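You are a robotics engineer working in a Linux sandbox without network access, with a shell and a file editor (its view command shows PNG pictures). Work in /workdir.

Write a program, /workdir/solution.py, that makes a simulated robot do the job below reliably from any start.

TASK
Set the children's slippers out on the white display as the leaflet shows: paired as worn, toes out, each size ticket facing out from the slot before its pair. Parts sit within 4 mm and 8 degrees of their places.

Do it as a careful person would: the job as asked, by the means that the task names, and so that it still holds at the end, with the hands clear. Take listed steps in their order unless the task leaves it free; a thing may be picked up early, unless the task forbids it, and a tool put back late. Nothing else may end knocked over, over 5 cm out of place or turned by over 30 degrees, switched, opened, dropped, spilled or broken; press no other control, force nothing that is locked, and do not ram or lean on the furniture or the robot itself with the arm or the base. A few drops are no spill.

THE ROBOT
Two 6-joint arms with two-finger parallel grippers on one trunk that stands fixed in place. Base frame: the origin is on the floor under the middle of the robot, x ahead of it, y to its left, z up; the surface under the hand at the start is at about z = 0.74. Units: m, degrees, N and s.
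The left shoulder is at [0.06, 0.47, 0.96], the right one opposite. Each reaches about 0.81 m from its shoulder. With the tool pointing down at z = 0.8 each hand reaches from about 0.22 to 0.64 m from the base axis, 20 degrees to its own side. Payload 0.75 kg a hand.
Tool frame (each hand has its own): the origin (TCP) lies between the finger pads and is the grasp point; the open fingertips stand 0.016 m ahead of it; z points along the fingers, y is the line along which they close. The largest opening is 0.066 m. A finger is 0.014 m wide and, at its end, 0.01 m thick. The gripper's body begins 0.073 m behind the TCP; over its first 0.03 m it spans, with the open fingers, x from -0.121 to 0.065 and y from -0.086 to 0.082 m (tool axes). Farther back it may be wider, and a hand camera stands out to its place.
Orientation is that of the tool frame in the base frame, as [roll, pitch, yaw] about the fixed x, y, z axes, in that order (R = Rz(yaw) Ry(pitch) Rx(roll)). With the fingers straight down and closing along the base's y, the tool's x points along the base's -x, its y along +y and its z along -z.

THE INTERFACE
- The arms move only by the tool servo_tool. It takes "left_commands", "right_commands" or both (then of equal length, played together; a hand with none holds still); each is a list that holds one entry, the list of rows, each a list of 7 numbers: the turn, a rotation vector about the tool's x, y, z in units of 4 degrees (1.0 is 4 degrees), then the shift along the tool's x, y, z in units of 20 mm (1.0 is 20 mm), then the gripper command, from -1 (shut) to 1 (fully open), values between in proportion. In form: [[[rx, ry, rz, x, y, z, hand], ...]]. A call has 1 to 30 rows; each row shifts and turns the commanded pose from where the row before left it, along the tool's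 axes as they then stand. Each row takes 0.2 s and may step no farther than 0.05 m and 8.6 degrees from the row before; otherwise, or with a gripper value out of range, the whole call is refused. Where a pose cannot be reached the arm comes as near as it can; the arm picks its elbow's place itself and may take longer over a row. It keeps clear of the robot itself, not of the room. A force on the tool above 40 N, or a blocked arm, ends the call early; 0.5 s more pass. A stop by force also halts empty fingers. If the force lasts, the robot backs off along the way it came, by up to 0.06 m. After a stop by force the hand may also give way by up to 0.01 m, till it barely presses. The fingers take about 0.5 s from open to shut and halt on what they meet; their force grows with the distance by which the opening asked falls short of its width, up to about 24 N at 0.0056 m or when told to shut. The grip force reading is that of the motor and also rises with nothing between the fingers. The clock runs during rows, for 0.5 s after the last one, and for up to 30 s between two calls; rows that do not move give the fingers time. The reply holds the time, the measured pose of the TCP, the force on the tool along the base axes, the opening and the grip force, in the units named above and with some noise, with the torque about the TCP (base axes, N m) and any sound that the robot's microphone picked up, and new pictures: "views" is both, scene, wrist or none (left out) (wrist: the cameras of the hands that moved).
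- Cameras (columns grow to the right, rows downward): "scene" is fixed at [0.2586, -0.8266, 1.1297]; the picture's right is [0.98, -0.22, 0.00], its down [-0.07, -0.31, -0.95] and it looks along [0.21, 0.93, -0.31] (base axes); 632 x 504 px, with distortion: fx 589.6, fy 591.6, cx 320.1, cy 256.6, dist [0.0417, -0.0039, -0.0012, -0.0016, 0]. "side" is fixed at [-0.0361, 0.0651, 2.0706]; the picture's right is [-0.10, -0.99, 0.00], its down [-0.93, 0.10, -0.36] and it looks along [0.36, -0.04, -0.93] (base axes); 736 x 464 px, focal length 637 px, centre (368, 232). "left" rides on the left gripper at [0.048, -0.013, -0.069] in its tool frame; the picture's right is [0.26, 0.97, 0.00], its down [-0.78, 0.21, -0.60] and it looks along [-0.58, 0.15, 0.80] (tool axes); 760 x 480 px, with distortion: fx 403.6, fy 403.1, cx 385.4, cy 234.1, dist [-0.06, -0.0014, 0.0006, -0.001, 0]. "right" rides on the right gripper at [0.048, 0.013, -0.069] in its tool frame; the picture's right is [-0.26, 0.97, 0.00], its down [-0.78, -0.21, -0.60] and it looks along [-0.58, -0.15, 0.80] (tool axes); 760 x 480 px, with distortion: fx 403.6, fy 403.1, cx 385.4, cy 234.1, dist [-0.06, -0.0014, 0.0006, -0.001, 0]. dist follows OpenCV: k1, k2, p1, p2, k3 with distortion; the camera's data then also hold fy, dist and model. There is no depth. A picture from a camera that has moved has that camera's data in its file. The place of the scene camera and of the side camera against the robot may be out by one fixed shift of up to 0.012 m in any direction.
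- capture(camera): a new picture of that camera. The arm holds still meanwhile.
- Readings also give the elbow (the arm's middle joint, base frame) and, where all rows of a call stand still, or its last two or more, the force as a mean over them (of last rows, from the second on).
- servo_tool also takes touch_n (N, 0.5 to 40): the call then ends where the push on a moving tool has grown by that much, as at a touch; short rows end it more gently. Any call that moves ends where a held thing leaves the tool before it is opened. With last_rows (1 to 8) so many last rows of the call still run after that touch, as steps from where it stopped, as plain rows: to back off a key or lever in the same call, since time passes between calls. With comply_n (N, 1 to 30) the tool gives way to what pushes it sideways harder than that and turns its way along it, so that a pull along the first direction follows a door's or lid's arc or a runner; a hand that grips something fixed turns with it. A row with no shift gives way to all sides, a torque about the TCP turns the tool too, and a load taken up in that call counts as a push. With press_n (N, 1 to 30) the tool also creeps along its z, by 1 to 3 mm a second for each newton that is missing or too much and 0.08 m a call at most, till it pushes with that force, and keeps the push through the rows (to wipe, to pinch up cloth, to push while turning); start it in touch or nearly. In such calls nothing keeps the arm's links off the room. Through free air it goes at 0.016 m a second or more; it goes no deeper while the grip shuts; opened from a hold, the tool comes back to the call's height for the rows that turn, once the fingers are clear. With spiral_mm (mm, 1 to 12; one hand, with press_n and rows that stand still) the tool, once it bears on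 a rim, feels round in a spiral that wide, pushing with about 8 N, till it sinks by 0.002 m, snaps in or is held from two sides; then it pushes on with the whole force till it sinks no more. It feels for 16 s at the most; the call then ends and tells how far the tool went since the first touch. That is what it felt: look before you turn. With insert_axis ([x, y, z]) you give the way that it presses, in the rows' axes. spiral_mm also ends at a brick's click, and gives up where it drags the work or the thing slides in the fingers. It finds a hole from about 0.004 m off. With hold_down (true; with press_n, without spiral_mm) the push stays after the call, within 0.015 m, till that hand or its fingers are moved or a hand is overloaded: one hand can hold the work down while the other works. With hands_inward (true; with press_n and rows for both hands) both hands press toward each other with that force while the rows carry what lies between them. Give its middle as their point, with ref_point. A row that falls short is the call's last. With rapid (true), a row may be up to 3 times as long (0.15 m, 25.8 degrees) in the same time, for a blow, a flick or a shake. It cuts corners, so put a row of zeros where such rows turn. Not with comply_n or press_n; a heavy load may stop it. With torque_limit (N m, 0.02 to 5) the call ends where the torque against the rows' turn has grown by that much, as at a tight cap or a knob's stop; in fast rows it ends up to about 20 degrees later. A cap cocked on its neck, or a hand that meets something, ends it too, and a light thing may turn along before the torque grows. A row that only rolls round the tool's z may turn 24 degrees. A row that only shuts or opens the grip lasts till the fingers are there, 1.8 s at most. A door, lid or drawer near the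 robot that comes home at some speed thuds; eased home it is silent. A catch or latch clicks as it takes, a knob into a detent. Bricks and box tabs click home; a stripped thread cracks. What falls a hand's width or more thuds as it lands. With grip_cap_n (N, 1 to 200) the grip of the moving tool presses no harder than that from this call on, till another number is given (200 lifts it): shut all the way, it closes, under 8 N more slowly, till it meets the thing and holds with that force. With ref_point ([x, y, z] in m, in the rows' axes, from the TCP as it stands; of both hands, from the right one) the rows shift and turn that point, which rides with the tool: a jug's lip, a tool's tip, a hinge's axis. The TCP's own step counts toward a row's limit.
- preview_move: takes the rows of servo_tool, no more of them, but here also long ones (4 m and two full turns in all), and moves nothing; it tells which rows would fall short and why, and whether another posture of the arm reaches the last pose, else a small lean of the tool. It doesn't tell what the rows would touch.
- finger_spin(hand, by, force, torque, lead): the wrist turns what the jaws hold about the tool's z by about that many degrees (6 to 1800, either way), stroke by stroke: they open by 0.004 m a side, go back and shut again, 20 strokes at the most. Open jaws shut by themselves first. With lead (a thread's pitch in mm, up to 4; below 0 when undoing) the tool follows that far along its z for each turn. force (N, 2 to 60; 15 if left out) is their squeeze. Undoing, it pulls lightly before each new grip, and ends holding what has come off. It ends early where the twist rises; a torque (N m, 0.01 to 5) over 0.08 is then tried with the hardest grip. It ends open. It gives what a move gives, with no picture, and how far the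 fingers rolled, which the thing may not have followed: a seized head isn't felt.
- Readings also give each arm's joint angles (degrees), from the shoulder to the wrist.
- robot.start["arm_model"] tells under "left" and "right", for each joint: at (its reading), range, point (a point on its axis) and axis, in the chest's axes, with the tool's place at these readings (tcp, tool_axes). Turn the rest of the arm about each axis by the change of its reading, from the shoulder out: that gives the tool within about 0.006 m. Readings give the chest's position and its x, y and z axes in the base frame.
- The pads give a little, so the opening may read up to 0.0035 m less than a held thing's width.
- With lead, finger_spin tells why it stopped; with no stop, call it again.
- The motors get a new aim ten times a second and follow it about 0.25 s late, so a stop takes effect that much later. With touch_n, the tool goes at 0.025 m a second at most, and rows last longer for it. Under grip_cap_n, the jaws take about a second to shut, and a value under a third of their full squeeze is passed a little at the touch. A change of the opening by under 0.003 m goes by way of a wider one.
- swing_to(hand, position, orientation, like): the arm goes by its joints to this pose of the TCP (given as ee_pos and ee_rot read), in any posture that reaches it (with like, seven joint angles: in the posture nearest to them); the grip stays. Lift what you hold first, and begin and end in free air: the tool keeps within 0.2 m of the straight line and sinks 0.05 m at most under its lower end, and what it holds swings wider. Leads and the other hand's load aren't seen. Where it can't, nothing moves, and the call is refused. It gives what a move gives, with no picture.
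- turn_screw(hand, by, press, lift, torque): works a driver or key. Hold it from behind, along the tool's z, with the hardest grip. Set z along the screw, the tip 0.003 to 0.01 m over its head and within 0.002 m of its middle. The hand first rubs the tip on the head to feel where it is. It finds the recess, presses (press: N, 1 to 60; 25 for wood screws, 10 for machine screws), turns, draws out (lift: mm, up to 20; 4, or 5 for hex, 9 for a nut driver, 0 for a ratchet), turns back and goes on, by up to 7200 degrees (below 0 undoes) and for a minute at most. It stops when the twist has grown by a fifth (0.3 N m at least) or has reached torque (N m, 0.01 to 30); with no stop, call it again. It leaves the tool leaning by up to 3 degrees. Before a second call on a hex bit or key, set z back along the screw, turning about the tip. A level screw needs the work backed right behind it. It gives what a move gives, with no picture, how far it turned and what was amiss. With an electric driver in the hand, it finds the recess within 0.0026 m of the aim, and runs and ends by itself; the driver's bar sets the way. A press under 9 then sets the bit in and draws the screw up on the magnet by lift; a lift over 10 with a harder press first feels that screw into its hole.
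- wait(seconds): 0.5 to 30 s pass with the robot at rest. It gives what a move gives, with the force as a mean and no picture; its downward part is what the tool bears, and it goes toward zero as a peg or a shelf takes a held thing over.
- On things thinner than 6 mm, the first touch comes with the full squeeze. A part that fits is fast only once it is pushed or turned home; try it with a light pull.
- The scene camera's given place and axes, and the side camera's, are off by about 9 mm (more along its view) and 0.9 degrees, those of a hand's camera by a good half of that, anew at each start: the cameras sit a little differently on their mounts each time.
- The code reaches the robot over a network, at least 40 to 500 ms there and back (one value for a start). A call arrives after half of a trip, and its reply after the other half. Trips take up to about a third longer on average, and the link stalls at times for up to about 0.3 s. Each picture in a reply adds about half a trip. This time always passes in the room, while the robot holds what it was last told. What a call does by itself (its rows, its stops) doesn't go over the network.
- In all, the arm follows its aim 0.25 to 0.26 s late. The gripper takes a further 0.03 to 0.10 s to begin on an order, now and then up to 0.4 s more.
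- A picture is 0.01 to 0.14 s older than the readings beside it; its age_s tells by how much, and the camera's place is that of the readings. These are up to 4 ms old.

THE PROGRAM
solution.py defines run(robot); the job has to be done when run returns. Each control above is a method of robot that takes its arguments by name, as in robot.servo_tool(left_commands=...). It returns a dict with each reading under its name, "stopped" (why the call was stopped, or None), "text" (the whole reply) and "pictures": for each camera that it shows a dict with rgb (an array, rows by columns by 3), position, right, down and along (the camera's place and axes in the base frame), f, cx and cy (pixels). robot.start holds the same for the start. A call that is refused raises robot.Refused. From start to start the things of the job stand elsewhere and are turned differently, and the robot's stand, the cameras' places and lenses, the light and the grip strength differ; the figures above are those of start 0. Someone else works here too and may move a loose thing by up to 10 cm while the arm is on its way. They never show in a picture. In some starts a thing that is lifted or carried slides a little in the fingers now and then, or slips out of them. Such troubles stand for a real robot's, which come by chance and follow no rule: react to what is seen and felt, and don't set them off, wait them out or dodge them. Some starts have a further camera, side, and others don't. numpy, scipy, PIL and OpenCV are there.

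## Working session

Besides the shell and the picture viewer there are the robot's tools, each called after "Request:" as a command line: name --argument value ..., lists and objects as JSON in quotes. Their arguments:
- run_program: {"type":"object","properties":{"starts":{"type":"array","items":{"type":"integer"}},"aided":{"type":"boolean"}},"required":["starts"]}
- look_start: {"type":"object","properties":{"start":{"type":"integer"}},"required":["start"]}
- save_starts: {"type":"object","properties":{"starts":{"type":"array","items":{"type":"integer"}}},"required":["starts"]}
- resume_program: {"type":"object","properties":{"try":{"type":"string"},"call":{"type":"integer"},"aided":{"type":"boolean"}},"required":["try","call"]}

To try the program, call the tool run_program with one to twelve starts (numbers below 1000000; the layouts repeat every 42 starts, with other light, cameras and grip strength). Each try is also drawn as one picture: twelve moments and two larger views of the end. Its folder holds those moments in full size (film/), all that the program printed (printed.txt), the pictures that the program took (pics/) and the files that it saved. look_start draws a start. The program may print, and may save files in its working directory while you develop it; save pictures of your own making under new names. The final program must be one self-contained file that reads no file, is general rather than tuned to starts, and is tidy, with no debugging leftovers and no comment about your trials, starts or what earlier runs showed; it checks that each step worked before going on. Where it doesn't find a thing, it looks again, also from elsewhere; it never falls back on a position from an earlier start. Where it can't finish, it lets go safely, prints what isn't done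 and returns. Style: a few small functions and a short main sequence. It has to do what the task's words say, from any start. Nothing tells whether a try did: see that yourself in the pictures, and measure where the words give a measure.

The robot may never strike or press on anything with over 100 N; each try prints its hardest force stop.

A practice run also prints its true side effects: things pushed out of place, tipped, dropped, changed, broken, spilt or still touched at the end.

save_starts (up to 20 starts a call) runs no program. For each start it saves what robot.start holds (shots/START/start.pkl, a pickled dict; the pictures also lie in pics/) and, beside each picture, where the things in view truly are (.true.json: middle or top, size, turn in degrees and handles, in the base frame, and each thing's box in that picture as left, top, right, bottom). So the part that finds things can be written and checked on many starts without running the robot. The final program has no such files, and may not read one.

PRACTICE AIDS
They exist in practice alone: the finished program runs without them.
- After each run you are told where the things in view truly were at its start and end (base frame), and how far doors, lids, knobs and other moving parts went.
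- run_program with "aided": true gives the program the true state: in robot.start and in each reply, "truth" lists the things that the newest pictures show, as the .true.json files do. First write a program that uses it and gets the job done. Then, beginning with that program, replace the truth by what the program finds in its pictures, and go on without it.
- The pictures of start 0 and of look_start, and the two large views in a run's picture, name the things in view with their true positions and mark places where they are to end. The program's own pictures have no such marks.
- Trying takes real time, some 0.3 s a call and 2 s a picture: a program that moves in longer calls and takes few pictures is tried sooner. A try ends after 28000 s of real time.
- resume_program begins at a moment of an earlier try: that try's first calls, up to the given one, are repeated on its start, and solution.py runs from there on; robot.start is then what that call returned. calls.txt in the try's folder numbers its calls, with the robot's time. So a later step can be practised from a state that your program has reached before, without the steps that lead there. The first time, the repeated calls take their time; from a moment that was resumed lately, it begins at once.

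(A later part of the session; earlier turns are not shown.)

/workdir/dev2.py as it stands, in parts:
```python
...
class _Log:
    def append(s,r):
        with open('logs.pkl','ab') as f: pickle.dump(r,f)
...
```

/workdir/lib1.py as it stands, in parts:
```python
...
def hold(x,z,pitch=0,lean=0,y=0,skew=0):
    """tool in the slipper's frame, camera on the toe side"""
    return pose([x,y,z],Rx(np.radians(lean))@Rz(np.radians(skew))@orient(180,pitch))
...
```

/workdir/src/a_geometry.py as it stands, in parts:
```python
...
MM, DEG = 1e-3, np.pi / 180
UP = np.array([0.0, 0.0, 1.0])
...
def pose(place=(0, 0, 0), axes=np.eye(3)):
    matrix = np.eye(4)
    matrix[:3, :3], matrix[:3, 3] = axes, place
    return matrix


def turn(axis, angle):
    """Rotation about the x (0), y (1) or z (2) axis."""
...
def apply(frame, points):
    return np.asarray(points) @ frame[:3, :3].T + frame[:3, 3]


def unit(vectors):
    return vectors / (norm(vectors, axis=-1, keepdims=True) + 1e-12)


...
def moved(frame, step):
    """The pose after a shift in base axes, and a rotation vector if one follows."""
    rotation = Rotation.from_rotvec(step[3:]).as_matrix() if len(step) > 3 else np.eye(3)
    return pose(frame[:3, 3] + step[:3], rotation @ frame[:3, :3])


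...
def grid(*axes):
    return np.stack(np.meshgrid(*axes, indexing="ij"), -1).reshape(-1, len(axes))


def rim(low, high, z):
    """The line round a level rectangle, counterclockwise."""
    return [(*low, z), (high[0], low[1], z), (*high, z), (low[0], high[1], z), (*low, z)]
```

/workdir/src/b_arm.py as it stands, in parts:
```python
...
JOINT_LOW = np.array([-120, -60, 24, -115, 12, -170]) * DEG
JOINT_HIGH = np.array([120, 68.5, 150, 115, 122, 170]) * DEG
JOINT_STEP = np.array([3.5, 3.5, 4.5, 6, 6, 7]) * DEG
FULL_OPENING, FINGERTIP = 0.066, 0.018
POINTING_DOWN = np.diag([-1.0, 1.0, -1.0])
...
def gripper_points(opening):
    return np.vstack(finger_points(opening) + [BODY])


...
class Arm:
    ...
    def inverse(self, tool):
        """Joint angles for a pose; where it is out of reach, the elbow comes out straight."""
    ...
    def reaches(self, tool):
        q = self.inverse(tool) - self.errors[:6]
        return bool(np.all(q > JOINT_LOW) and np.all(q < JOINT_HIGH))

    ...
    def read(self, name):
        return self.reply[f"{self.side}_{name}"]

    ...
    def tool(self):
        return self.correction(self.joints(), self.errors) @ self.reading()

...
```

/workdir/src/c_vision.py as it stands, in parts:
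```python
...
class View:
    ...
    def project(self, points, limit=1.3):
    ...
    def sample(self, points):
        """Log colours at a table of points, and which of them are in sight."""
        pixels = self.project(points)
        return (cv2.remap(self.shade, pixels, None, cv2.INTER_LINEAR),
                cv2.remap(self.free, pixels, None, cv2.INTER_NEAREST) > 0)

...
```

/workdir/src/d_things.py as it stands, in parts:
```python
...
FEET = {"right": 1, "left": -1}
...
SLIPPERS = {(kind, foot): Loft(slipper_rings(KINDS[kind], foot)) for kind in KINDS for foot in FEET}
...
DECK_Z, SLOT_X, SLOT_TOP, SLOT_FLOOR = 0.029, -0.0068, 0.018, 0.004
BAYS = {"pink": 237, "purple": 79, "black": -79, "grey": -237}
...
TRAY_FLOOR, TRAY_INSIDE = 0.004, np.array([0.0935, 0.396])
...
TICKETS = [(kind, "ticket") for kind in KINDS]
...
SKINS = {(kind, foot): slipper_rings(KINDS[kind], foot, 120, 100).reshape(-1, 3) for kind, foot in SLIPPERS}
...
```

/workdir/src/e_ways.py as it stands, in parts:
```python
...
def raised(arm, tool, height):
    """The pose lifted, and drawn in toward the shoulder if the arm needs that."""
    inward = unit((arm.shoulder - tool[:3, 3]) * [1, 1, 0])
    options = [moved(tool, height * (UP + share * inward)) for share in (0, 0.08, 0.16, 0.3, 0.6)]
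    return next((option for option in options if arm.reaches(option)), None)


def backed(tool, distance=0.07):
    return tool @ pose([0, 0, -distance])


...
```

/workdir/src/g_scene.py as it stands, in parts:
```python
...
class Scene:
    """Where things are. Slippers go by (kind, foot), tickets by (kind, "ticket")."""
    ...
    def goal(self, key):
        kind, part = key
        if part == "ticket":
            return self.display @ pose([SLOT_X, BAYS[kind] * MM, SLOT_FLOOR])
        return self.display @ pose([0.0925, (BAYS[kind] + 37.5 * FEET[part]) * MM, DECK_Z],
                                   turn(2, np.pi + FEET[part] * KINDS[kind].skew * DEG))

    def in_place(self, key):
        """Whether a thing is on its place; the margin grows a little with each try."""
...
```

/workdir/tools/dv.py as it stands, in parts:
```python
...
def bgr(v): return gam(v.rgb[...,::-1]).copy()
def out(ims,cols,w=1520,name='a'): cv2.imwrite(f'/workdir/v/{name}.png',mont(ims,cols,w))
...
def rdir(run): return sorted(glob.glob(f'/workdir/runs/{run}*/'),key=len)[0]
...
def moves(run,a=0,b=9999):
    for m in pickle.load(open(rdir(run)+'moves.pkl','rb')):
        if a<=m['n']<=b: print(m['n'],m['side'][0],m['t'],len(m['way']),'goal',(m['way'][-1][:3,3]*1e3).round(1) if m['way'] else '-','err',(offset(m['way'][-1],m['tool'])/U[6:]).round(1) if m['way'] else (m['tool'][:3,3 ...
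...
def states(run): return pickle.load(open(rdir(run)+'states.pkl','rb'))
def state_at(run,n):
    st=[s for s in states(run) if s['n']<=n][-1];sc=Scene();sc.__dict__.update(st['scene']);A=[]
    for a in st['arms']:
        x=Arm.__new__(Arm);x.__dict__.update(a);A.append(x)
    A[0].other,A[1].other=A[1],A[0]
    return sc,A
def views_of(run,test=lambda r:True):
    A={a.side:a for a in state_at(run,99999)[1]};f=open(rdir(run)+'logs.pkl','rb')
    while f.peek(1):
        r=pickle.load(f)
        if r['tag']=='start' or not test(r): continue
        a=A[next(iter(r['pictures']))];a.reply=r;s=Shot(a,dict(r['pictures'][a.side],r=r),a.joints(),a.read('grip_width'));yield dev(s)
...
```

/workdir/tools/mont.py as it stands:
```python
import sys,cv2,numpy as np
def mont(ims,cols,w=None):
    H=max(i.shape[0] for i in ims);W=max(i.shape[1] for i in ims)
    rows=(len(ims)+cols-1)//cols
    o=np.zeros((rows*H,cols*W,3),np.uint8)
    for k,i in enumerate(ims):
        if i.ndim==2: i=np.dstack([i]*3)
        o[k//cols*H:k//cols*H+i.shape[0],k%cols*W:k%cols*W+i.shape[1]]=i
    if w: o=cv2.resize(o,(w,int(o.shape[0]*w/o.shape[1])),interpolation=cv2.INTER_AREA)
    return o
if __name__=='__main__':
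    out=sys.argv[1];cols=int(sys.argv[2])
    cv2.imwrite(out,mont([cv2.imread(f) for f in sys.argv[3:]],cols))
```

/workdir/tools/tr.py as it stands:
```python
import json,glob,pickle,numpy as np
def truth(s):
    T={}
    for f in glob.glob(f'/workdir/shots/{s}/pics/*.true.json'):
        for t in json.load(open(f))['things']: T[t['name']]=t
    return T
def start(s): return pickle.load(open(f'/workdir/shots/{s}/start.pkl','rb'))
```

```bash
cd /workdir; cat > /tmp/a.py <<'E'
exec(open('/workdir/tools/dv.py').read())
for r in ['022_start0','022_start11','022_start17','022_start21','022_start32','022_start36']:
    L=[l for l in open(rdir(r)+'notes.txt') if 'T ' in l and ('seen' in l or 'carry' in l) or 'TROUBLE' in l]
    print(r); print(''.join(L[:14]))
E
python3 /tmp/a.py
```

```text
022_start0
375 822   seen puT change [-0.7, 0.0, -0.3, 0.0, -0.0, -1.0]
375 822 carry puT right -30/0 [ 0.526 -0.333  0.746] -> [ 0.472 -0.016  0.743]
386 840 TROUBLE the purple ticket does not show in the fingers
456 985 TROUBLE the purple ticket was not found
524 1142 TROUBLE the purple ticket was not found
555 1201   seen grT change [-1.4, -0.1, 0.1, -0.0, -0.0, -0.1]
555 1201 carry grT right -25/0 [ 0.562 -0.332  0.747] -> [ 0.505 -0.158  0.744]
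568 1220 TROUBLE the grey ticket does not show in the fingers
636 1349 TROUBLE the grey ticket was not found
701 1480 TROUBLE the grey ticket was not found
737 1544   seen piT change [-1.7, -0.3, 0.1, -0.0, 0.0, 0.3]
737 1544 carry piT right -45/0 [ 0.597 -0.332  0.747] -> [0.472 0.004 0.743]
757 1584 TROUBLE the pink ticket is not where it was
828 1752 TROUBLE the pink ticket was not found

022_start11
345 636   seen puT change [0.6, 0.2, 0.0, -0.0, -0.0, 0.3]
345 636 carry puT right -35/0 [ 0.555 -0.314  0.744] -> [0.451 0.003 0.742]
355 650 TROUBLE the purple ticket does not show in the fingers
428 789 TROUBLE the purple ticket was not found
496 916 TROUBLE the purple ticket was not found
522 962   seen grT change [0.3, 0.7, 0.1, -0.0, -0.0, 0.1]
522 962 carry grT right -25/0 [ 0.59  -0.322  0.744] -> [ 0.505 -0.162  0.741]

022_start17
142 294 TROUBLE the right purple slipper is not well in the fingers
413 799   seen puT change [0.4, 0.6, 0.1, 0.0, 0.0, 0.2]
413 799 carry puT right -40/0 [ 0.58  -0.354  0.746] -> [0.465 0.006 0.743]
422 814 TROUBLE the purple ticket does not show in the fingers
495 962 TROUBLE the purple ticket was not found
563 1097 TROUBLE the purple ticket was not found
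639 1219   seen grT change [-0.9, 0.3, -0.2, -0.0, -0.0, -0.1]
639 1219 carry grT right -25/0 [ 0.615 -0.356  0.746] -> [ 0.514 -0.16   0.744]
649 1232 TROUBLE the grey ticket does not show in the fingers
717 1348 TROUBLE the grey ticket was not found
782 1466 TROUBLE the grey ticket was not found
786 1478   seen piT change [-0.2, 0.7, -0.2, -0.0, -0.0, 0.7]
786 1478 carry piT right -40/0 [ 0.651 -0.356  0.746] -> [0.465 0.006 0.743]
803 1512 TROUBLE the pink ticket is not where it was

022_start21
304 621 TROUBLE the left arm was stopped: stopped in row 4 (left hand): the held thing left the tool; the commanded pose is now the measured one
370 758 TROUBLE the right grey slipper is not where it was
499 1005 TROUBLE the left grey slipper is not where it was
520 1033   seen puT change [0.8, 0.9, -0.1, 0.0, -0.0, -0.5]
520 1033 carry puT right -45/0 [ 0.603 -0.32   0.742] -> [ 0.525 -0.018  0.742]
537 1066 TROUBLE the purple ticket is not where it was
608 1218 TROUBLE the purple ticket was not found
679 1370 TROUBLE the purple ticket was not found
711 1424 TROUBLE the right purple slipper has moved
715 1432 TROUBLE the right purple slipper is not where it was
755 1491   seen grT change [1.2, 0.5, 0.3, 0.0, 0.0, -0.4]
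755 1491 carry grT right -25/0 [ 0.641 -0.319  0.743] -> [ 0.554 -0.113  0.743]
763 1502 TROUBLE the grey ticket does not show in the fingers
831 1613 TROUBLE the grey ticket was not found

022_start32
167 335 TROUBLE the left pink slipper is not well in the fingers
338 688 TROUBLE the left arm was stopped: stopped in row 13 (left hand): the held thing left the tool; the commanded pose is now the measured one
418 833   seen puT change [-0.6, -0.3, -0.2, 0.0, -0.0, 0.5]
418 833 carry puT right -35/0 [ 0.623 -0.381  0.747] -> [ 0.464 -0.007  0.744]
426 845 TROUBLE the purple ticket does not show in the fingers
499 989 TROUBLE the purple ticket was not found
567 1121 TROUBLE the purple ticket was not found
575 1144   seen grT change [-1.8, -0.5, 0.1, 0.0, 0.0, -0.4]
575 1144 carry grT right -25/0 [ 0.658 -0.38   0.747] -> [ 0.516 -0.205  0.745]
586 1157 TROUBLE the grey ticket does not show in the fingers
654 1267 TROUBLE the grey ticket was not found
719 1379 TROUBLE the grey ticket was not found
723 1392   seen piT change [-3.7, -0.8, -0.3, 0.0, -0.0, -0.2]
723 1392 carry piT right -35/0 [ 0.692 -0.378  0.747] -> [ 0.464 -0.007  0.744]

022_start36
222 487 TROUBLE the right pink slipper is not where it was
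424 944 TROUBLE the left arm was stopped: stopped in row 5 (left hand): the held thing left the tool; the commanded pose is now the measured one
498 1109   seen puT change [0.0, -0.4, 0.2, -0.0, 0.0, -0.2]
498 1109 carry puT right -50/0 [ 0.66  -0.343  0.744] -> [ 0.521 -0.001  0.743]
517 1147 TROUBLE the purple ticket is not where it was
590 1316 TROUBLE the purple ticket was not found
658 1462 TROUBLE the purple ticket was not found
714 1567   seen grT change [0.1, -0.3, -0.0, -0.0, -0.0, -0.0]
714 1567 carry grT right -25/0 [ 0.695 -0.347  0.743] -> [ 0.556 -0.166  0.742]
722 1579 TROUBLE the grey ticket does not show in the fingers
790 1701 TROUBLE the grey ticket was not found
856 1832 TROUBLE the grey ticket was not found
913 1961   seen piT change [-0.4, 0.2, 0.3, -0.0, -0.0, 0.7]
913 1961 carry piT right -50/0 [ 0.73  -0.35   0.744] -> [ 0.521 -0.001  0.743]
```

```bash
cd /workdir; cat > /tmp/a.py <<'E'
exec(open('/workdir/tools/dv.py').read())
moves('022_start0',737,760)
ims=[]
for v in views_of('022_start0',lambda r:736<=r['n']<=760):
    print(v.r['n'],v.tag,[ (t['name'],t['centre'],t.get('tilt')) for t in v.r['truth'] if 'pink' in t['name'] and 'ticket' in t['name']])
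    ims.append(bgr(v))
out(ims,2,name='t22b')
E
python3 /tmp/a.py
```

```text
738 r 1548.3 16 goal [ 541.1 -333.3  838.7] err [ 2.7 -0.2  2.7  0.4 -0.3 -0.3] lead [0. 0. 0. 0. 0. 0.] F [6.0, 2.5, -4.3] 0.0608 
740 r 1550.3 3 goal [ 558.9 -332.8  821.1] err [ 2.5  2.   2.6  0.4 -0.5  0.4] lead [0. 0. 0. 0. 0. 0.] F [-5.2, -1.8, 3.4] 0.0608 
741 r 1551.6 2 goal [ 575.2 -332.4  805. ] err [ 0.7 -0.7  1.1 -0.1  0.  -0.1] lead [ 0.   0.   0.2  1.1  0.2 -1. ] F [-4.8, -0.5, 4.4] 0.0608 
742 r 1552.9 2 goal [ 590.8 -332.   789.5] err [ 0.7 -0.9  1.  -0.   0.1 -0.2] lead [ 0.1  0.1  0.3  0.3  0.3 -0.2] F [-4.5, -0.7, 3.7] 0.0608 
743 r 1553.9 1 goal [ 590.8 -332.   789.5] err [ 1.8  0.3  1.7  0.6 -0.2 -0.3] lead [ 0.1  0.1  0.3  0.5 -0.1 -0.2] F [-2.7, -1.2, 3.2] 0.0608 
744 r 1555.0 1 goal [ 590.8 -332.   789.5] err [-0.5  1.8 -0.7  1.2  0.6 -0.3] lead [-0.2  0.1  0.3  0.9 -1.  -0.2] F [-3.5, 0.0, 2.9] 0.0608 
745 r 1556.0 1 goal [ 590.8 -332.   789.5] err [ 0.2  0.5 -0.6  1.3  0.6 -0.3] lead [-0.3  0.1  0.3  0.8 -0.8 -0.2] F [-3.5, -0.5, 2.8] 0.0608 
746 r 1557.7 0 goal - err [ 591.7 -331.4  789.1] lead [-0.3  0.1  0.3  0.8 -0.8 -0.2] F [-1.7, -0.1, 2.5] 0.0492 
747 r 1563.7 25 goal [466.7   4.3 830.4] err [ 1.5  0.9  2.3  0.4 -0.1  0.1] lead [0. 0. 0. 0. 0. 0.] F [1.0, 0.3, 3.4] 0.0492 
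749 r 1565.5 2 goal [470.1   4.5 812.2] err [ 2.1  1.   2.1  0.2 -0.4  0.1] lead [0. 0. 0. 0. 0. 0.] F [-8.0, -11.2, 1.0] 0.0492 
750 r 1566.8 2 goal [474.7   4.5 796.8] err [-1.   1.2  4.5  0.2 -0.3  0.4] lead [ 0.  -0.1  0.3  0.1  0.   0.1] F [-8.3, -9.5, 5.3] 0.0492 
751 r 1567.9 1 goal [478.2   4.5 785.3] err [-0.5  3.   3.6  0.3 -0.5  0.6] lead [-0.1  0.4 -0.   0.2  0.2  0.2] F [-7.9, -10.5, 6.9] 0.0492 
752 r 1569.8 0 goal - err [478.8   7.6 788.8] lead [-0.1  0.4 -0.   0.2  0.2  0.2] F [2.9, 4.3, 0.0] 0.0581 
753 r 1571.8 6 goal [445.1   3.8 847. ] err [ 0.5 -2.1 -6.1 -0.1  0.2 -0.6] lead [-0.1  0.4 -0.   0.2  0.2  0.2] F [7.1, 11.4, -2.4] 0.0581 
754 r 1577.5 22 goal [ 280. -540. 1030.] err [ 1.6 -2.9  2.4  0.1 -0.2  0.2] lead [0. 0. 0. 0. 0. 0.] F [5.2, -1.1, 1.5] 0.0581 
755 l 1582.8 22 goal [436.3   7.9 847.5] err [-6.  -4.   1.2 -0.4 -0.  -0.8] lead [0. 0. 0. 0. 0. 0.] F [-6.6, 7.5, 0.9] 0.0662 
756 l 1584.0 0 goal - err [433.    3.  849.6] lead [0. 0. 0. 0. 0. 0.] F [-7.9, 9.5, -0.2] 0.0662 
758 l 1590.4 22 goal [ 280.  540. 1030.] err [ 1.5 -1.4 -0.3 -0.4 -0.2 -0.3] lead [0. 0. 0. 0. 0. 0.] F [5.3, 1.6, 1.5] 0.0662 
760 r 1601.0 22 goal [422.6 -35.9 959.1] err [-0.2  1.4 -0.5  0.2 -0.3 -0.1] lead [0. 0. 0. 0. 0. 0.] F [-5.2, -8.3, 0.2] 0.0659 
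737 inspect [('pink size ticket', [0.595, -0.337, 0.767], 0)]
739 take [('pink size ticket', [0.595, -0.337, 0.767], 0)]
748 gauge_ticket [('pink size ticket', [0.471, 0.001, 0.81], 14)]
757 inspect [('pink size ticket', [0.43, 0.003, 0.745], 90)]
```

View /workdir/v/t22b.png

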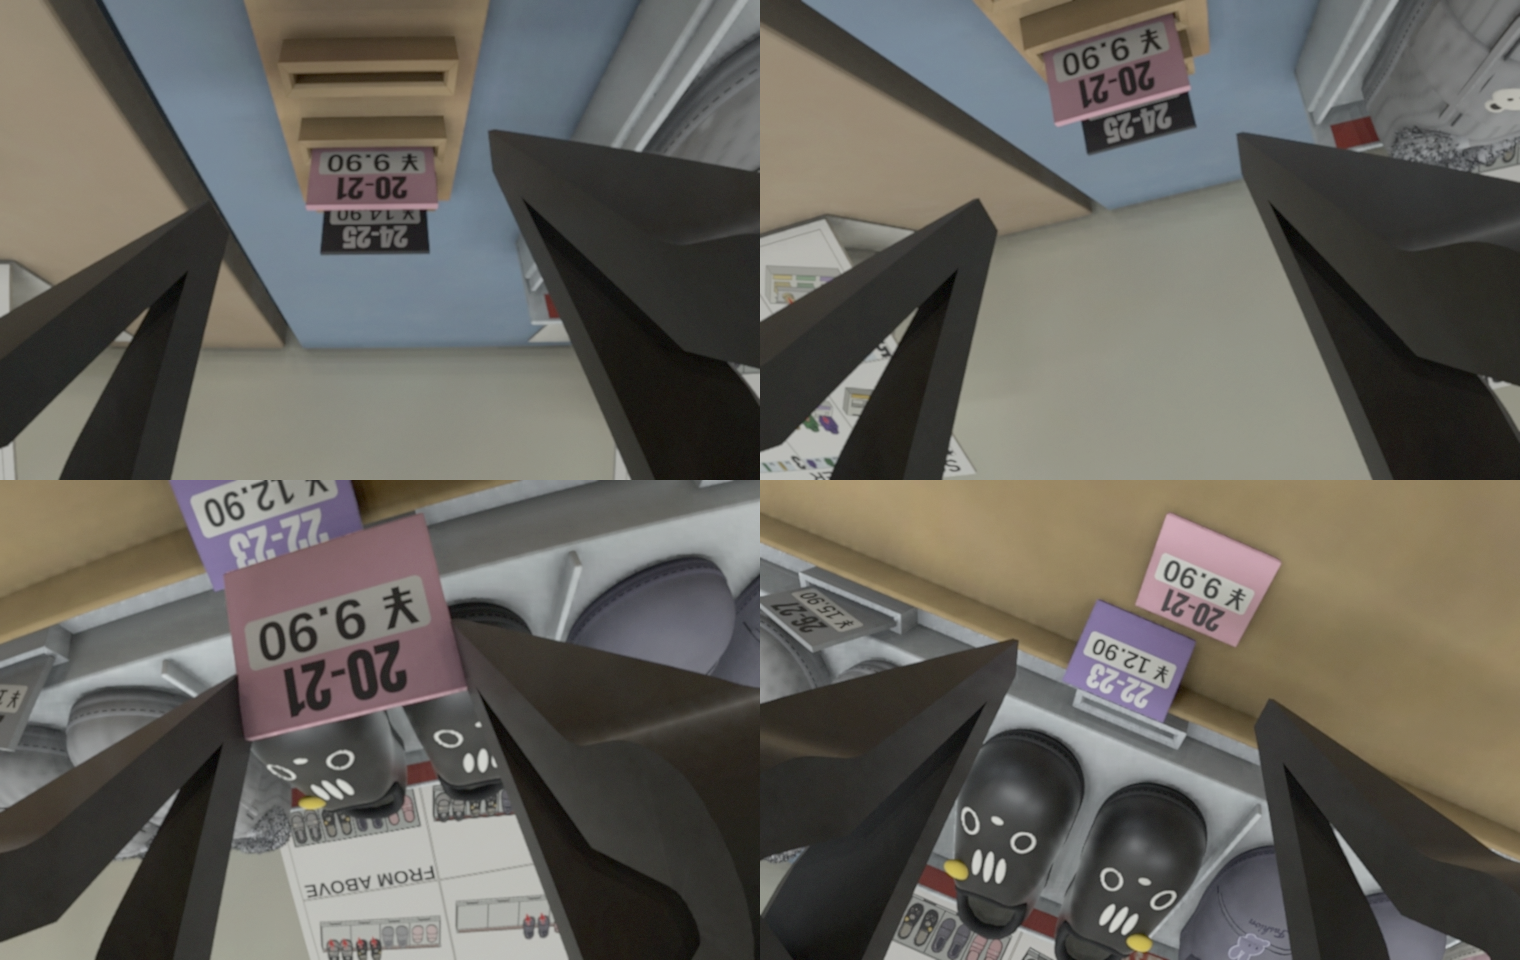

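```bash
cd /workdir; cat > /tmp/a.py <<'E'
exec(open('/workdir/tools/dv.py').read())
ims=[]
for run,a,b in (('022_start21',524,538),('022_start36',502,518)):
  moves(run,a,b)
  for v in views_of(run,lambda r:a<=r['n']<=b):
    print(v.r['n'],v.tag,[ (t['name'],t['centre'],t.get('tilt')) for t in v.r['truth'] if 'purple' in t['name'] and 'ticket' in t['name']])
    ims.append(bgr(v))
out(ims,2,name='t22c')
E
python3 /tmp/a.py
```

```text
524 r 1039.7 2 goal [ 581.  -320.3  800.1] err [-0.7  1.8  0.   0.1  0.2  0.4] lead [ 0.1  0.1  0.3 -0.7  0.5  0.7] F [-5.4, -0.7, 3.8] 0.0609 
525 r 1040.7 2 goal [ 596.5 -320.   784.6] err [-0.5 -0.7  0.1  0.1 -0.2 -0.2] lead [ 0.1  0.1  0.3 -0.9  0.7  1. ] F [-5.3, -0.8, 3.8] 0.0609 
526 r 1042.2 0 goal - err [ 597.4 -320.6  784.5] lead [ 0.1  0.1  0.3 -0.9  0.7  1. ] F [-4.6, -1.2, 2.2] 0.0493 
527 r 1047.9 25 goal [519.4 -18.  829.9] err [-0.8  1.6  2.2  0.1  0.2  0.1] lead [0. 0. 0. 0. 0. 0.] F [0.9, 2.1, 2.7] 0.0493 
529 r 1049.2 2 goal [520.4 -18.7 811.5] err [1.3 0.9 2.3 0.2 0.1 0.2] lead [0. 0. 0. 0. 0. 0.] F [0.7, 1.7, 1.6] 0.0493 
530 r 1050.2 2 goal [525.  -18.7 796.2] err [-2.   0.7 -0.9 -0.2  0.5  0.2] lead [ 0.1 -0.1  0.5 -0.3 -0.2  0.5] F [-8.5, -10.4, 2.3] 0.0493 
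531 r 1051.1 1 goal [528.5 -18.7 784.7] err [-0.7 -0.1  0.9  0.2  0.1  0.2] lead [ 0.  -0.2  0.7 -0.7 -0.5  0.8] F [-8.0, -10.5, 1.9] 0.0493 
532 r 1052.4 0 goal - err [529.3 -17.9 786.2] lead [ 0.  -0.2  0.7 -0.7 -0.5  0.8] F [-8.9, -10.3, 1.2] 0.0579 
533 r 1054.2 6 goal [494.2 -19.7 845.7] err [ 0.9 -1.3 -1.8  0.2 -0.3 -0.3] lead [ 0.  -0.2  0.7 -0.7 -0.5  0.8] F [8.7, 11.1, -2.4] 0.0579 
534 r 1059.8 22 goal [ 280. -540. 1030.] err [ 2.7 -0.4 -1.2  0.2 -0.2  0.2] lead [0. 0. 0. 0. 0. 0.] F [6.1, -0.6, 2.2] 0.0579 
535 l 1065.3 23 goal [488.5 -10.7 845.6] err [ 2.6 -1.6  9.9 -0.8 -1.4 -0.4] lead [0. 0. 0. 0. 0. 0.] F [-10.3, 9.3, 0.6] 0.0659 
536 l 1066.3 0 goal - err [491.1 -12.3 855.6] lead [0. 0. 0. 0. 0. 0.] F [-9.8, 8.8, -0.6] 0.0659 
538 l 1072.3 23 goal [ 280.  540. 1030.] err [-1.2  3.1 -0.7 -0.9 -1.4 -0.3] lead [0. 0. 0. 0. 0. 0.] F [4.4, 1.2, 1.1] 0.0659 
528 gauge_ticket [('purple size ticket', [0.52, -0.015, 0.812], 14)]
537 inspect [('purple size ticket', [0.517, -0.017, 0.757], 55)]
502 r 1117.1 2 goal [ 635.4 -340.5  800.4] err [-0.6  0.5  0.5 -0.1 -0.   0.1] lead [-0.1  0.1  0.2 -0.3  0.3  0.5] F [-7.3, -1.2, 2.9] 0.0611 
503 r 1118.2 2 goal [ 652.2 -342.2  786.3] err [ 0.5  1.2 -0.6 -0.1  0.1  0.2] lead [-0.2  0.2  0.1 -0.4  0.3  0.6] F [-7.5, -2.0, 2.9] 0.0611 
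504 r 1119.2 1 goal [ 652.2 -342.2  786.3] err [ 0.8  1.3 -0.5 -0.   0.1  0.3] lead [-0.3  0.2  0.1 -0.4  0.3  0.6] F [-5.5, -0.6, 4.5] 0.0611 
505 r 1120.2 1 goal [ 652.2 -342.2  786.3] err [ 1.2 -0.2 -0.3 -0.   0.1  0.2] lead [-0.4  0.2  0.1 -0.2  0.2  0.6] F [-5.7, -1.0, 4.0] 0.0611 
506 r 1122.0 0 goal - err [ 653.5 -342.7  785.7] lead [-0.4  0.2  0.1 -0.2  0.2  0.6] F [-6.6, -1.1, 3.8] 0.0495 
507 r 1127.7 24 goal [515.2  -0.8 829.8] err [-4.   3.9  1.2 -0.2 -0.   0.6] lead [0. 0. 0. 0. 0. 0.] F [-0.7, 0.6, 2.5] 0.0495 
509 r 1129.3 2 goal [518.5  -1.4 811.1] err [-3.3  1.  -1.2 -0.5  0.4  0.4] lead [0. 0. 0. 0. 0. 0.] F [-2.4, -2.7, 2.8] 0.0495 
510 r 1130.5 2 goal [523.1  -1.4 795.7] err [-1.5  1.3  0.1  0.1  0.   0.3] lead [-0.2 -0.   0.  -0.2 -0.3  0.4] F [-7.1, -10.8, 2.1] 0.0495 
511 r 1131.5 1 goal [526.5  -1.4 784.3] err [-0.9 -0.1  0.4  0.2  0.   0.4] lead [-0.3  0.1 -0.3 -0.2 -0.1  0.4] F [-7.5, -9.4, 2.7] 0.0495 
512 r 1132.8 0 goal - err [526.4  -1.3 784.9] lead [-0.3  0.1 -0.3 -0.2 -0.1  0.4] F [-4.8, -7.6, 2.4] 0.058 
513 r 1134.9 6 goal [487.9  -2.8 842.6] err [ 1.4 -0.9 -0.5  0.2 -0.3 -0.2] lead [-0.3  0.1 -0.3 -0.2 -0.1  0.4] F [7.8, 9.0, -3.9] 0.058 
514 r 1140.4 22 goal [ 280. -540. 1030.] err [ 3.4  0.5  2.1 -0.1 -0.2  0.7] lead [0. 0. 0. 0. 0. 0.] F [5.3, -0.8, 1.8] 0.058 
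515 l 1145.7 22 goal [485.4   8.3 846. ] err [-1.2 -5.3  5.5 -0.5 -0.4 -0.8] lead [0. 0. 0. 0. 0. 0.] F [-7.8, 7.7, -0.2] 0.0661 
516 l 1146.8 0 goal - err [485.2   2.9 851.9] lead [0. 0. 0. 0. 0. 0.] F [-6.8, 8.0, 1.3] 0.0661 
518 l 1152.9 22 goal [ 280.  540. 1030.] err [ 5.7  0.9 -3.2 -1.  -0.7 -0.7] lead [0. 0. 0. 0. 0. 0.] F [5.0, 1.2, 1.6] 0.0661 
508 gauge_ticket [('purple size ticket', [0.51, 0.006, 0.811], 14)]
517 inspect [('purple size ticket', [0.512, 0.004, 0.757], 55)]
```

View /workdir/v/t22c.png

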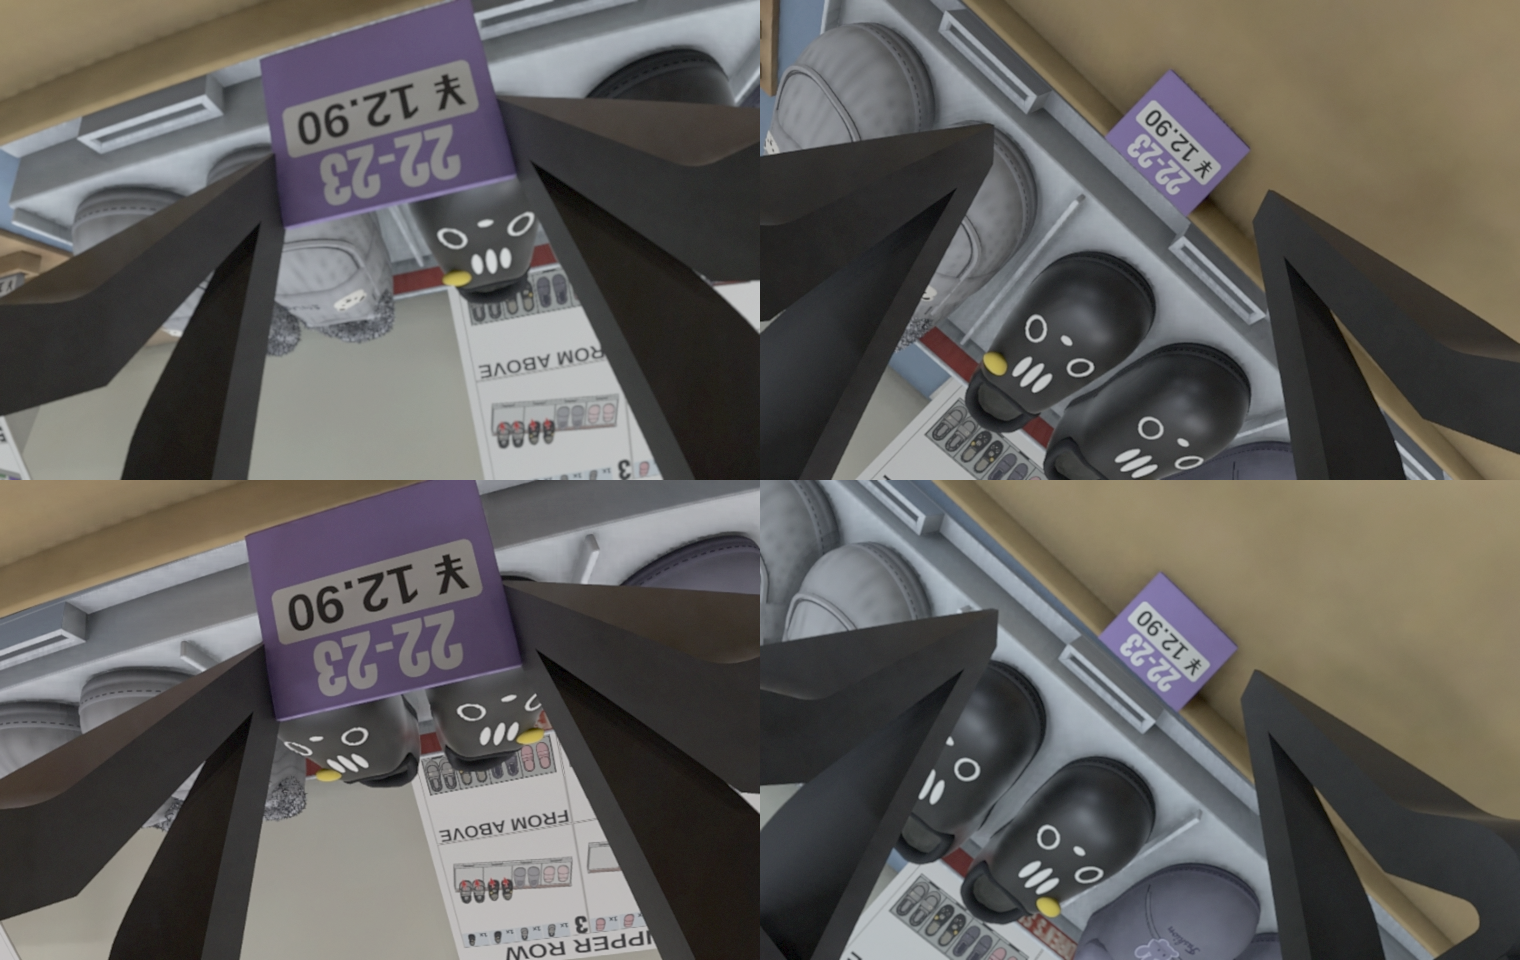

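```bash
cd /workdir
cat > /tmp/a.py <<'E'
exec(open('/workdir/tools/dv.py').read())
# backs of the tickets
run='022_start0'
sc,A=state_at(run,100)
ims=[]
for v in views_of(run,lambda r:r['n']<90):
    for k in TICKETS[:1]:
        f=sc.things[k];e=apply(inv(f),v.eye)
        if v.sample(f[None,None,:3,3])[1].all():
            print(v.r['n'],e.round(2))
            if e[0]>-0.02:
                u=v.project(f[None,:3,3])[0].astype(int);im=bgr(v);im=cv2.copyMakeBorder(im,150,150,150,150,0)
                ims.append(im[u[1]:u[1]+300,u[0]:u[0]+300])
out(ims,4,name='t22d')
for r in ['022_start0','022_start11','022_start17','022_start21','022_start32','022_start36']:
    print(r,[s['n'] for s in states(r) if all(Scene.in_place(type('S',(Scene,),{'__init__':lambda self,d=s['scene']:self.__dict__.update(d)})(),k) for k in SLIPPERS)][:4])
E
python3 /tmp/a.py
```

```text
11 [-0.06  0.81  0.27]
46 [-0.18 -0.07  0.3 ]
49 [-0.15 -0.01  0.28]
52 [-0.07 -0.12  0.25]
59 [-0.25 -0.03  0.24]
62 [-0.19  0.04  0.3 ]
68 [-0.16  0.35  0.26]
77 [-0.17  0.17  0.3 ]Traceback (most recent call last):
  File "/tmp/a.py", line 14, in <module>
    out(ims,4,name='t22d')
    ~~~^^^^^^^^^^^^^^^^^^^
  File "<string>", line 39, in out
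  File "/workdir/tools/mont.py", line 3, in mont
    H=max(i.shape[0] for i in ims);W=max(i.shape[1] for i in ims)
ValueError: max() iterable argument is empty
```

View /workdir/v/t22d.png

```text
The path /workdir/v/t22d.png does not exist. Please provide a valid path.
```

```bash
cd /workdir; rm -rf src_bak2; cp -r src src_bak2; cat > src/h_plan.py <<'E'


# ---------------------------------------------------------------- planning

Hold = namedtuple("Hold", "frame width cost firm")  # frame: of the tool, in that of the thing
Leg = namedtuple("Leg", "arm hold place")
GRAZING = 40  # the cost of a grip whose fingers brush another thing
# Where the fingertips take a right slipper (x, y, z), the height about which they lean, and its width there; mm.
WAISTS = {"pink": (0, -0.6, 15, 12, 55), "purple": (0, -1.0, 21, 20, 58),
          "black": (-3, -1.3, 25, 22, 59), "grey": (-10, -0.9, 29, 25, 59)}
TIP = pose([-0.002, 0, -FINGERTIP])
ABOUT = pose(axes=turn(2, np.pi))
LEANING = 8 * DEG


def slipper_holds(kind, foot):
    """Grips across the waist: from the toe's side or the heel's, pitched that way and leaning aside."""
    x, y, z, pivot, width = np.array(WAISTS[kind]) * MM
    holds = []
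    for end, pitch, lean in grid((1, -1), (0, 12, 24, 34, 42, 50, 56), np.arange(-36, 37, 6)):
        if end == 1 or (pitch <= 24 and abs(lean) <= 18):
            slanted = turn(2, np.pi * (end == 1)) @ turn(1, -pitch * DEG) @ POINTING_DOWN
            frame = (pose([x + 0.004 * (pitch > 30), FEET[foot] * y, pivot], turn(0, lean * DEG))
                     @ pose([0, 0, z - pivot + 0.004 * (abs(lean) / 36) ** 2], slanted) @ TIP)
            holds.append(Hold(frame, width, (pitch / 35) ** 2 + (lean / 16) ** 2 + 0.2 * (end < 0), True))
    return holds


def ticket_holds():
    """Grips on the two side edges: firm ones from the front, and ones by the very tips from all round."""
    holds = [Hold(pose([0, 0, 0.029], turn(1, -pitch * DEG) @ POINTING_DOWN) @ pose([-0.005, 0, -0.014]),
                  0.0495, ((pitch - 25) / 20) ** 2, True) for pitch in np.arange(0, 60, 5)]
    for pitch, roll in grid(np.arange(-180, 180, 15) * DEG, (0, np.pi)):
        axes = turn(1, -pitch) @ POINTING_DOWN @ turn(2, roll)
        tips = np.array([[-0.002, 0, FINGERTIP], [0.006, 0, FINGERTIP]]) @ axes.T
        tip = tips[np.argmax(tips[:, 0] * np.sign(np.sin(pitch)))]
        middle = np.array([0.0015 * np.sign(np.sin(pitch)), 0, 0.021 + 0.007 * np.clip(2 * np.cos(pitch), -1, 1)])
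        holds.append(Hold(pose(middle - tip, axes), 0.0495, 6 + 2 * abs(np.cos(pitch)), False))
    return holds


def grip_cost(arm, fixtures, relief, tool, hands):
    """What speaks against a tool pose: a stretched arm, and things in the way of the gripper, opened wider and wider."""
    if tool[2, 2] > -0.35 or not arm.reaches(tool) or raised(arm, tool, 0.05) is None:
        return np.inf
    if fixtures.clearance(tool, hands[0]) < -0.0005:
        return np.inf
    cost = (max(arm.inverse(tool)[1] - 58 * DEG, 0) / (6 * DEG)) ** 2
    for points, price in zip(hands, (GRAZING, 6, 2)):
        clearance = relief.clearance(tool, points)
        if clearance < -0.0005:
            return cost + price - 12 * price * clearance
    return cost


def is_free(relief, key, place):
    """Whether a thing can stand there, with a little room round it."""
    body = SKINS[key][::7]
    return relief.clearance(place, (body + 0.002 * unit(body)) * [1, 1, 0]) > -0.003


def slipper_stops(scene):
    in_tray = [scene.tray @ pose([0, y, TRAY_FLOOR], turn(2, yaw)) for y, yaw in grid(np.arange(-0.345, 0.35, 0.015), (0, np.pi))]
    return in_tray + [scene.display @ pose([0.08, y * MM, DECK_Z], turn(2, np.pi)) for y in BAYS.values()]


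def ticket_stops(scene):
    """Poses that lean on the inside of the tray's far wall."""
    foot = TRAY_INSIDE[0] - 0.0015 / np.cos(LEANING) - 0.0217 * np.tan(LEANING)
    return [scene.tray @ pose([foot, y, TRAY_FLOOR + 0.0015 * np.sin(LEANING)], turn(1, LEANING)) for y in np.arange(-0.24, 0.25, 0.02)]


def plan(scene, arms, key):
    """The cost of the best way of a thing to its place, and its legs; between them it is gripped anew."""
    fixtures, relief = scene.relief(scene.things), scene.relief([key])
    holds = slipper_holds(*key) if key in SLIPPERS else ticket_holds()
    grips = list(itertools.product(arms, holds))
    hands = [gripper_points(min(holds[0].width + 0.011, FULL_OPENING) + room) for room in (0, 0.004, 0.008)]

    def costs(place):
        return [hold.cost + 3 + grip_cost(arm, fixtures, relief, place @ hold.frame, hands) for arm, hold in grips]

    places = [scene.things[key], scene.goal(key)]
    if key in SLIPPERS and not is_free(relief, key, places[1]):
        return np.inf, []
    table = np.array([costs(place) for place in places])
    table[1, [not hold.firm for _, hold in grips]] = np.inf
    if table.max(0).min() > 6 and np.isfinite(table.min(1)).all():
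        places += [stop for stop in slipper_stops(scene) if is_free(relief, key, stop)] if key in SLIPPERS else ticket_stops(scene)
        table = np.vstack([table] + [costs(place) for place in places[2:]])
    legs = np.maximum(table[:, None], table[None]) + 0.1 * np.minimum(table[:, None], table[None])
    totals, before = dijkstra(np.where(np.isfinite(legs.min(2)), legs.min(2), 0), indices=0, return_predecessors=True)
    route, node = [], 1
    while np.isfinite(totals[1]) and node:
        route.insert(0, Leg(*grips[legs[before[node], node].argmin()], places[node]))
        node = before[node]
    return totals[1], route
E
sed -i 's/JOINT_HIGH = np.array(\[120, 68.5,/JOINT_HIGH = np.array([120, 69.3,/' src/b_arm.py
cat /tmp/k.py; cat tools/fk.py
```

```text
exec(open('/workdir/tools/fk.py').read())
for s in eval(sys.argv[1]):
    S,A=fake(s)
    t=time.time();o=[]
    for pair in (('pink','purple'),('black','grey'),None):
        todo=sorted([(k,f) for k in pair for f in FEET],key=lambda k:abs(S.goal(k)[1,3])) if pair else [(k,'ticket') for k in ('purple','grey','pink','black')]
        while todo:
            best=None
            for k in todo:
                P=plan(S,A,k)
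                if best is None or P[0]<best[1][0]: best=k,P
                if P[0]<GRAZING: break
            k,P=best
            todo.remove(k)
            o.append(k[0][:2]+k[1][0].upper()+':'+'>'.join(l.arm.side[0]+hd(l.hold)+('D' if l.place[2,3]>.76 and l is not P[1][-1] else '') for l in P[1])+('' if P[1] else 'FAIL')+('(%.0f)'%P[0] if P[0]>12 else ''));S.things[k]=S.goal(k)
    print(s,S.tray[:2,3],' '.join(o),round(time.time()-t),flush=True)
exec(open('/workdir/tools/dv.py').read())
def tp(T,k,f):
    t=next((t for n,t in T.items() if k in n and f+'-foot' in n and 'small' in n),None);return t and pose([*t['centre'][:2],.744],turn(2,np.radians(t['yaw']-90)))
ORDER=[('black','left'),('pink','right'),('grey','right'),('purple','left'),('pink','left'),('black','right'),('purple','right'),('grey','left')]
def fake(s,off=(.134,.075)):
    T=truth(s);S=Scene();P=[tp(T,*k) for k in ORDER];Y=np.linspace(.339,-.339,8);ok=[i for i in range(8) if P[i] is not None]
    t=T.get('long carton tray')
    if t: S.tray=pose([*t['centre'][:2],.74],turn(2,np.radians(t['yaw']+90)))
    else:
        sl=np.median([(P[i][0,3]-P[j][0,3])/(Y[i]-Y[j]) for i in ok for j in ok if i<j])
        S.tray=pose([np.median([P[i][0,3]-sl*Y[i] for i in ok]),np.median([P[i][1,3]-Y[i] for i in ok]),.74],turn(2,-sl))
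    S.display=pose(S.tray[:3,3]+[*off,0])
    names=('purple','grey','pink','black');k=next(k for k in names if k+' size ticket' in T);t=T[k+' size ticket']
    S.holder=pose([*t['centre'][:2],.746],turn(2,np.radians(t['yaw']+90)))@inv(HOLDER_SLOTS[names.index(k)])
    for i,k in enumerate(ORDER): S.things[k]=P[i] if P[i] is not None else S.tray@pose([0,Y[i],.004],turn(2,np.pi*(0,1,0,1,0,1,0,1)[i]))
    for k,h in zip(names,HOLDER_SLOTS): S.things[k,'ticket']=S.holder@h
    return S,[Arm(Fake(start(s)),h) for h in SIDES]
def hd(h):
    z=h.frame[:3,2];return '%d/%d'%(round(np.degrees(np.arcsin(-z[0]))),round(np.degrees(np.arctan2(z[1],-z[2]))))
```

```bash
cd /workdir; python3 - <<'E'
import re
p='src/e_ways.py';s=open(p).read()
s=s.replace('''def backed(tool, distance=0.07):
    return tool @ pose([0, 0, -distance])
''','''def way_out(tool):
    """The steepest direction that does not take a finger toward what lies between them."""
    return unit(UP - tool[2, 1] * tool[:3, 1])


def backed(tool, distance=0.055):
    return moved(tool, distance * way_out(tool))
''')
open(p,'w').write(s)
p='src/h_plan.py';s=open(p).read()
a=s.index('def grip_cost');b=s.index('def is_free')
s=s[:a]+'''def grip_cost(arm, fixtures, relief, tool, hands):
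    """What speaks against a tool pose: a stretched arm, and things in the way of the gripper, opened wider and wider."""
    if tool[2, 2] > -0.35 or not arm.reaches(tool) or not arm.reaches(backed(tool)):
        return np.inf
    way = [backed(tool, gap) for gap in (0, 0.015, 0.035)]
    if any(fixtures.clearance(step, hands[0]) < MM for step in way):
        return np.inf
    cost = (max(arm.inverse(tool)[1] - 58 * DEG, 0) / (6 * DEG)) ** 2
    for points, price in zip(hands, (GRAZING, 6, 2)):
        clearance = min(relief.clearance(step, points) for step in way)
        if clearance < MM:
            return cost + price * (1 - 12 * clearance)
    return cost


'''+s[b:]
s=s.replace('''        middle = np.array([0.0015 * np.sign(np.sin(pitch)), 0, 0.021 + 0.007 * np.clip(2 * np.cos(pitch), -1, 1)])
        holds.append(Hold(pose(middle - tip, axes), 0.0495, 6 + 2 * abs(np.cos(pitch)), False))''','''        holds.append(Hold(pose((0.021 + 0.007 * np.clip(2 * np.cos(pitch), -1, 1)) * UP - tip, axes), 0.0495, 7, False))''')
open(p,'w').write(s)
E
timeout 570 python3 /tmp/k.py "[0,7,21,27,36,15,23,6,40,11]"
```

```text
0 [0.39 0.  ] puL:l24/6 puR:r12/0>l12/0 piL:r0/0>l12/0 piR:l0/0 blR:r0/0>l34/12 blL:l0/0>r34/-12 grR:l0/0>r24/-6 grL:r12/-6 puT:r-35/0>l-35/0 grT:r-25/0 piT:r-35/0>l-35/0 blT:r-35/0 58
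7 [0.43 0.06] puL:l24/6 puR:r24/-12>l12/6 piL:l12/-6 piR:l12/0 blL:l42/30 grR:l0/0>r42/-18 blR:l34/12 grL:r34/-6 puT:r-45/0>l-45/0 grT:r-25/0 piT:r-50/0>l-30/0(12) blT:r-45/0>l-45/0 29
21 [0.44 0.06] puL:l24/6 puR:r24/-18>l24/0 piL:l0/-6>l12/0 piR:l12/0 blL:l42/30 grR:l0/0>r42/-24 blR:l34/12 grL:r34/-6 puT:r-45/0>l-45/0 grT:r-25/0 piT:r-50/0>l-45/0>l-25/0(15) blT:r-50/0>l-45/0 32
27 [0.42 0.01] puL:l34/6 puR:r12/-6>l24/0 piL:r0/0>l12/6 piR:l12/0 blL:l0/0>r42/-18 blR:r0/0>l50/6 grR:l0/0>r34/-6 grL:r12/-18 puT:r-45/0>l-40/0 grT:r-25/0 piT:r-45/0>l-40/0 blT:r-45/0 49
36 [0.43 0.01] puL:l34/6 puR:r24/-6>l24/0 piL:r0/0>l12/6 piR:l12/0 blL:l0/0>r42/-18(12) blR:r0/0>l50/12(18) grR:l0/0>r34/-12 grL:r24/-24 puT:r-40/0>l-50/0 grT:r-25/0 piT:r-45/0>l-40/0 blT:r-50/0 37
15 [ 0.37 -0.1 ] puL:l34/12 puR:r0/0>l24/0 piL:r0/0>l12/0 piR:l0/0 blR:r34/-6 blL:l12/0>r12/-6 grR:r12/12 grL:r0/-6 puT:r-30/0>l-30/0 grT:r-25/0 piT:r-30/0>l-30/0 blT:r-40/0 20
23 [ 0.38 -0.08] puL:l34/12 puR:r0/0>l24/0 piL:r0/0>l12/0 piR:l0/0 blR:r34/-12 blL:l12/0>r24/0 grR:l0/0>r12/0 grL:r0/-6 puT:r-30/0>l-30/0 grT:r-25/0 piT:r-30/0>l-30/0 blT:r-40/0 39
6 [ 0.39 -0.07] puL:l34/12 puR:r0/0>l24/0 piL:r0/0>l12/0 piR:l12/0 blR:r34/-12 blL:l12/0>r24/-6 grR:l0/0>r12/0 grL:r12/-6 puT:r-30/0>l-40/0 grT:r-25/0 piT:r-35/0>l-30/0 blT:r-25/0 41
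40 [0.39 0.09] puL:l12/0 puR:r34/-12>l0/0 piL:l0/0 piR:l0/0 grR:l0/0>r42/-12 blL:l34/12 grL:r24/-6 blR:l24/6 puT:r-40/0>l-30/0 grT:r-25/0 piT:r-40/0>l-25/0 blT:r-45/0>l-30/0 19
11 [0.37 0.02] puL:l12/6 puR:r12/-6>l12/0 piL:l0/-6 piR:l0/0 blL:l34/24 blR:l34/12 grR:l0/0>r24/-6 grL:r12/-6 puT:r-30/0>l-30/0 grT:r-25/0 piT:r-30/0>l-30/0 blT:r-35/0 30
```

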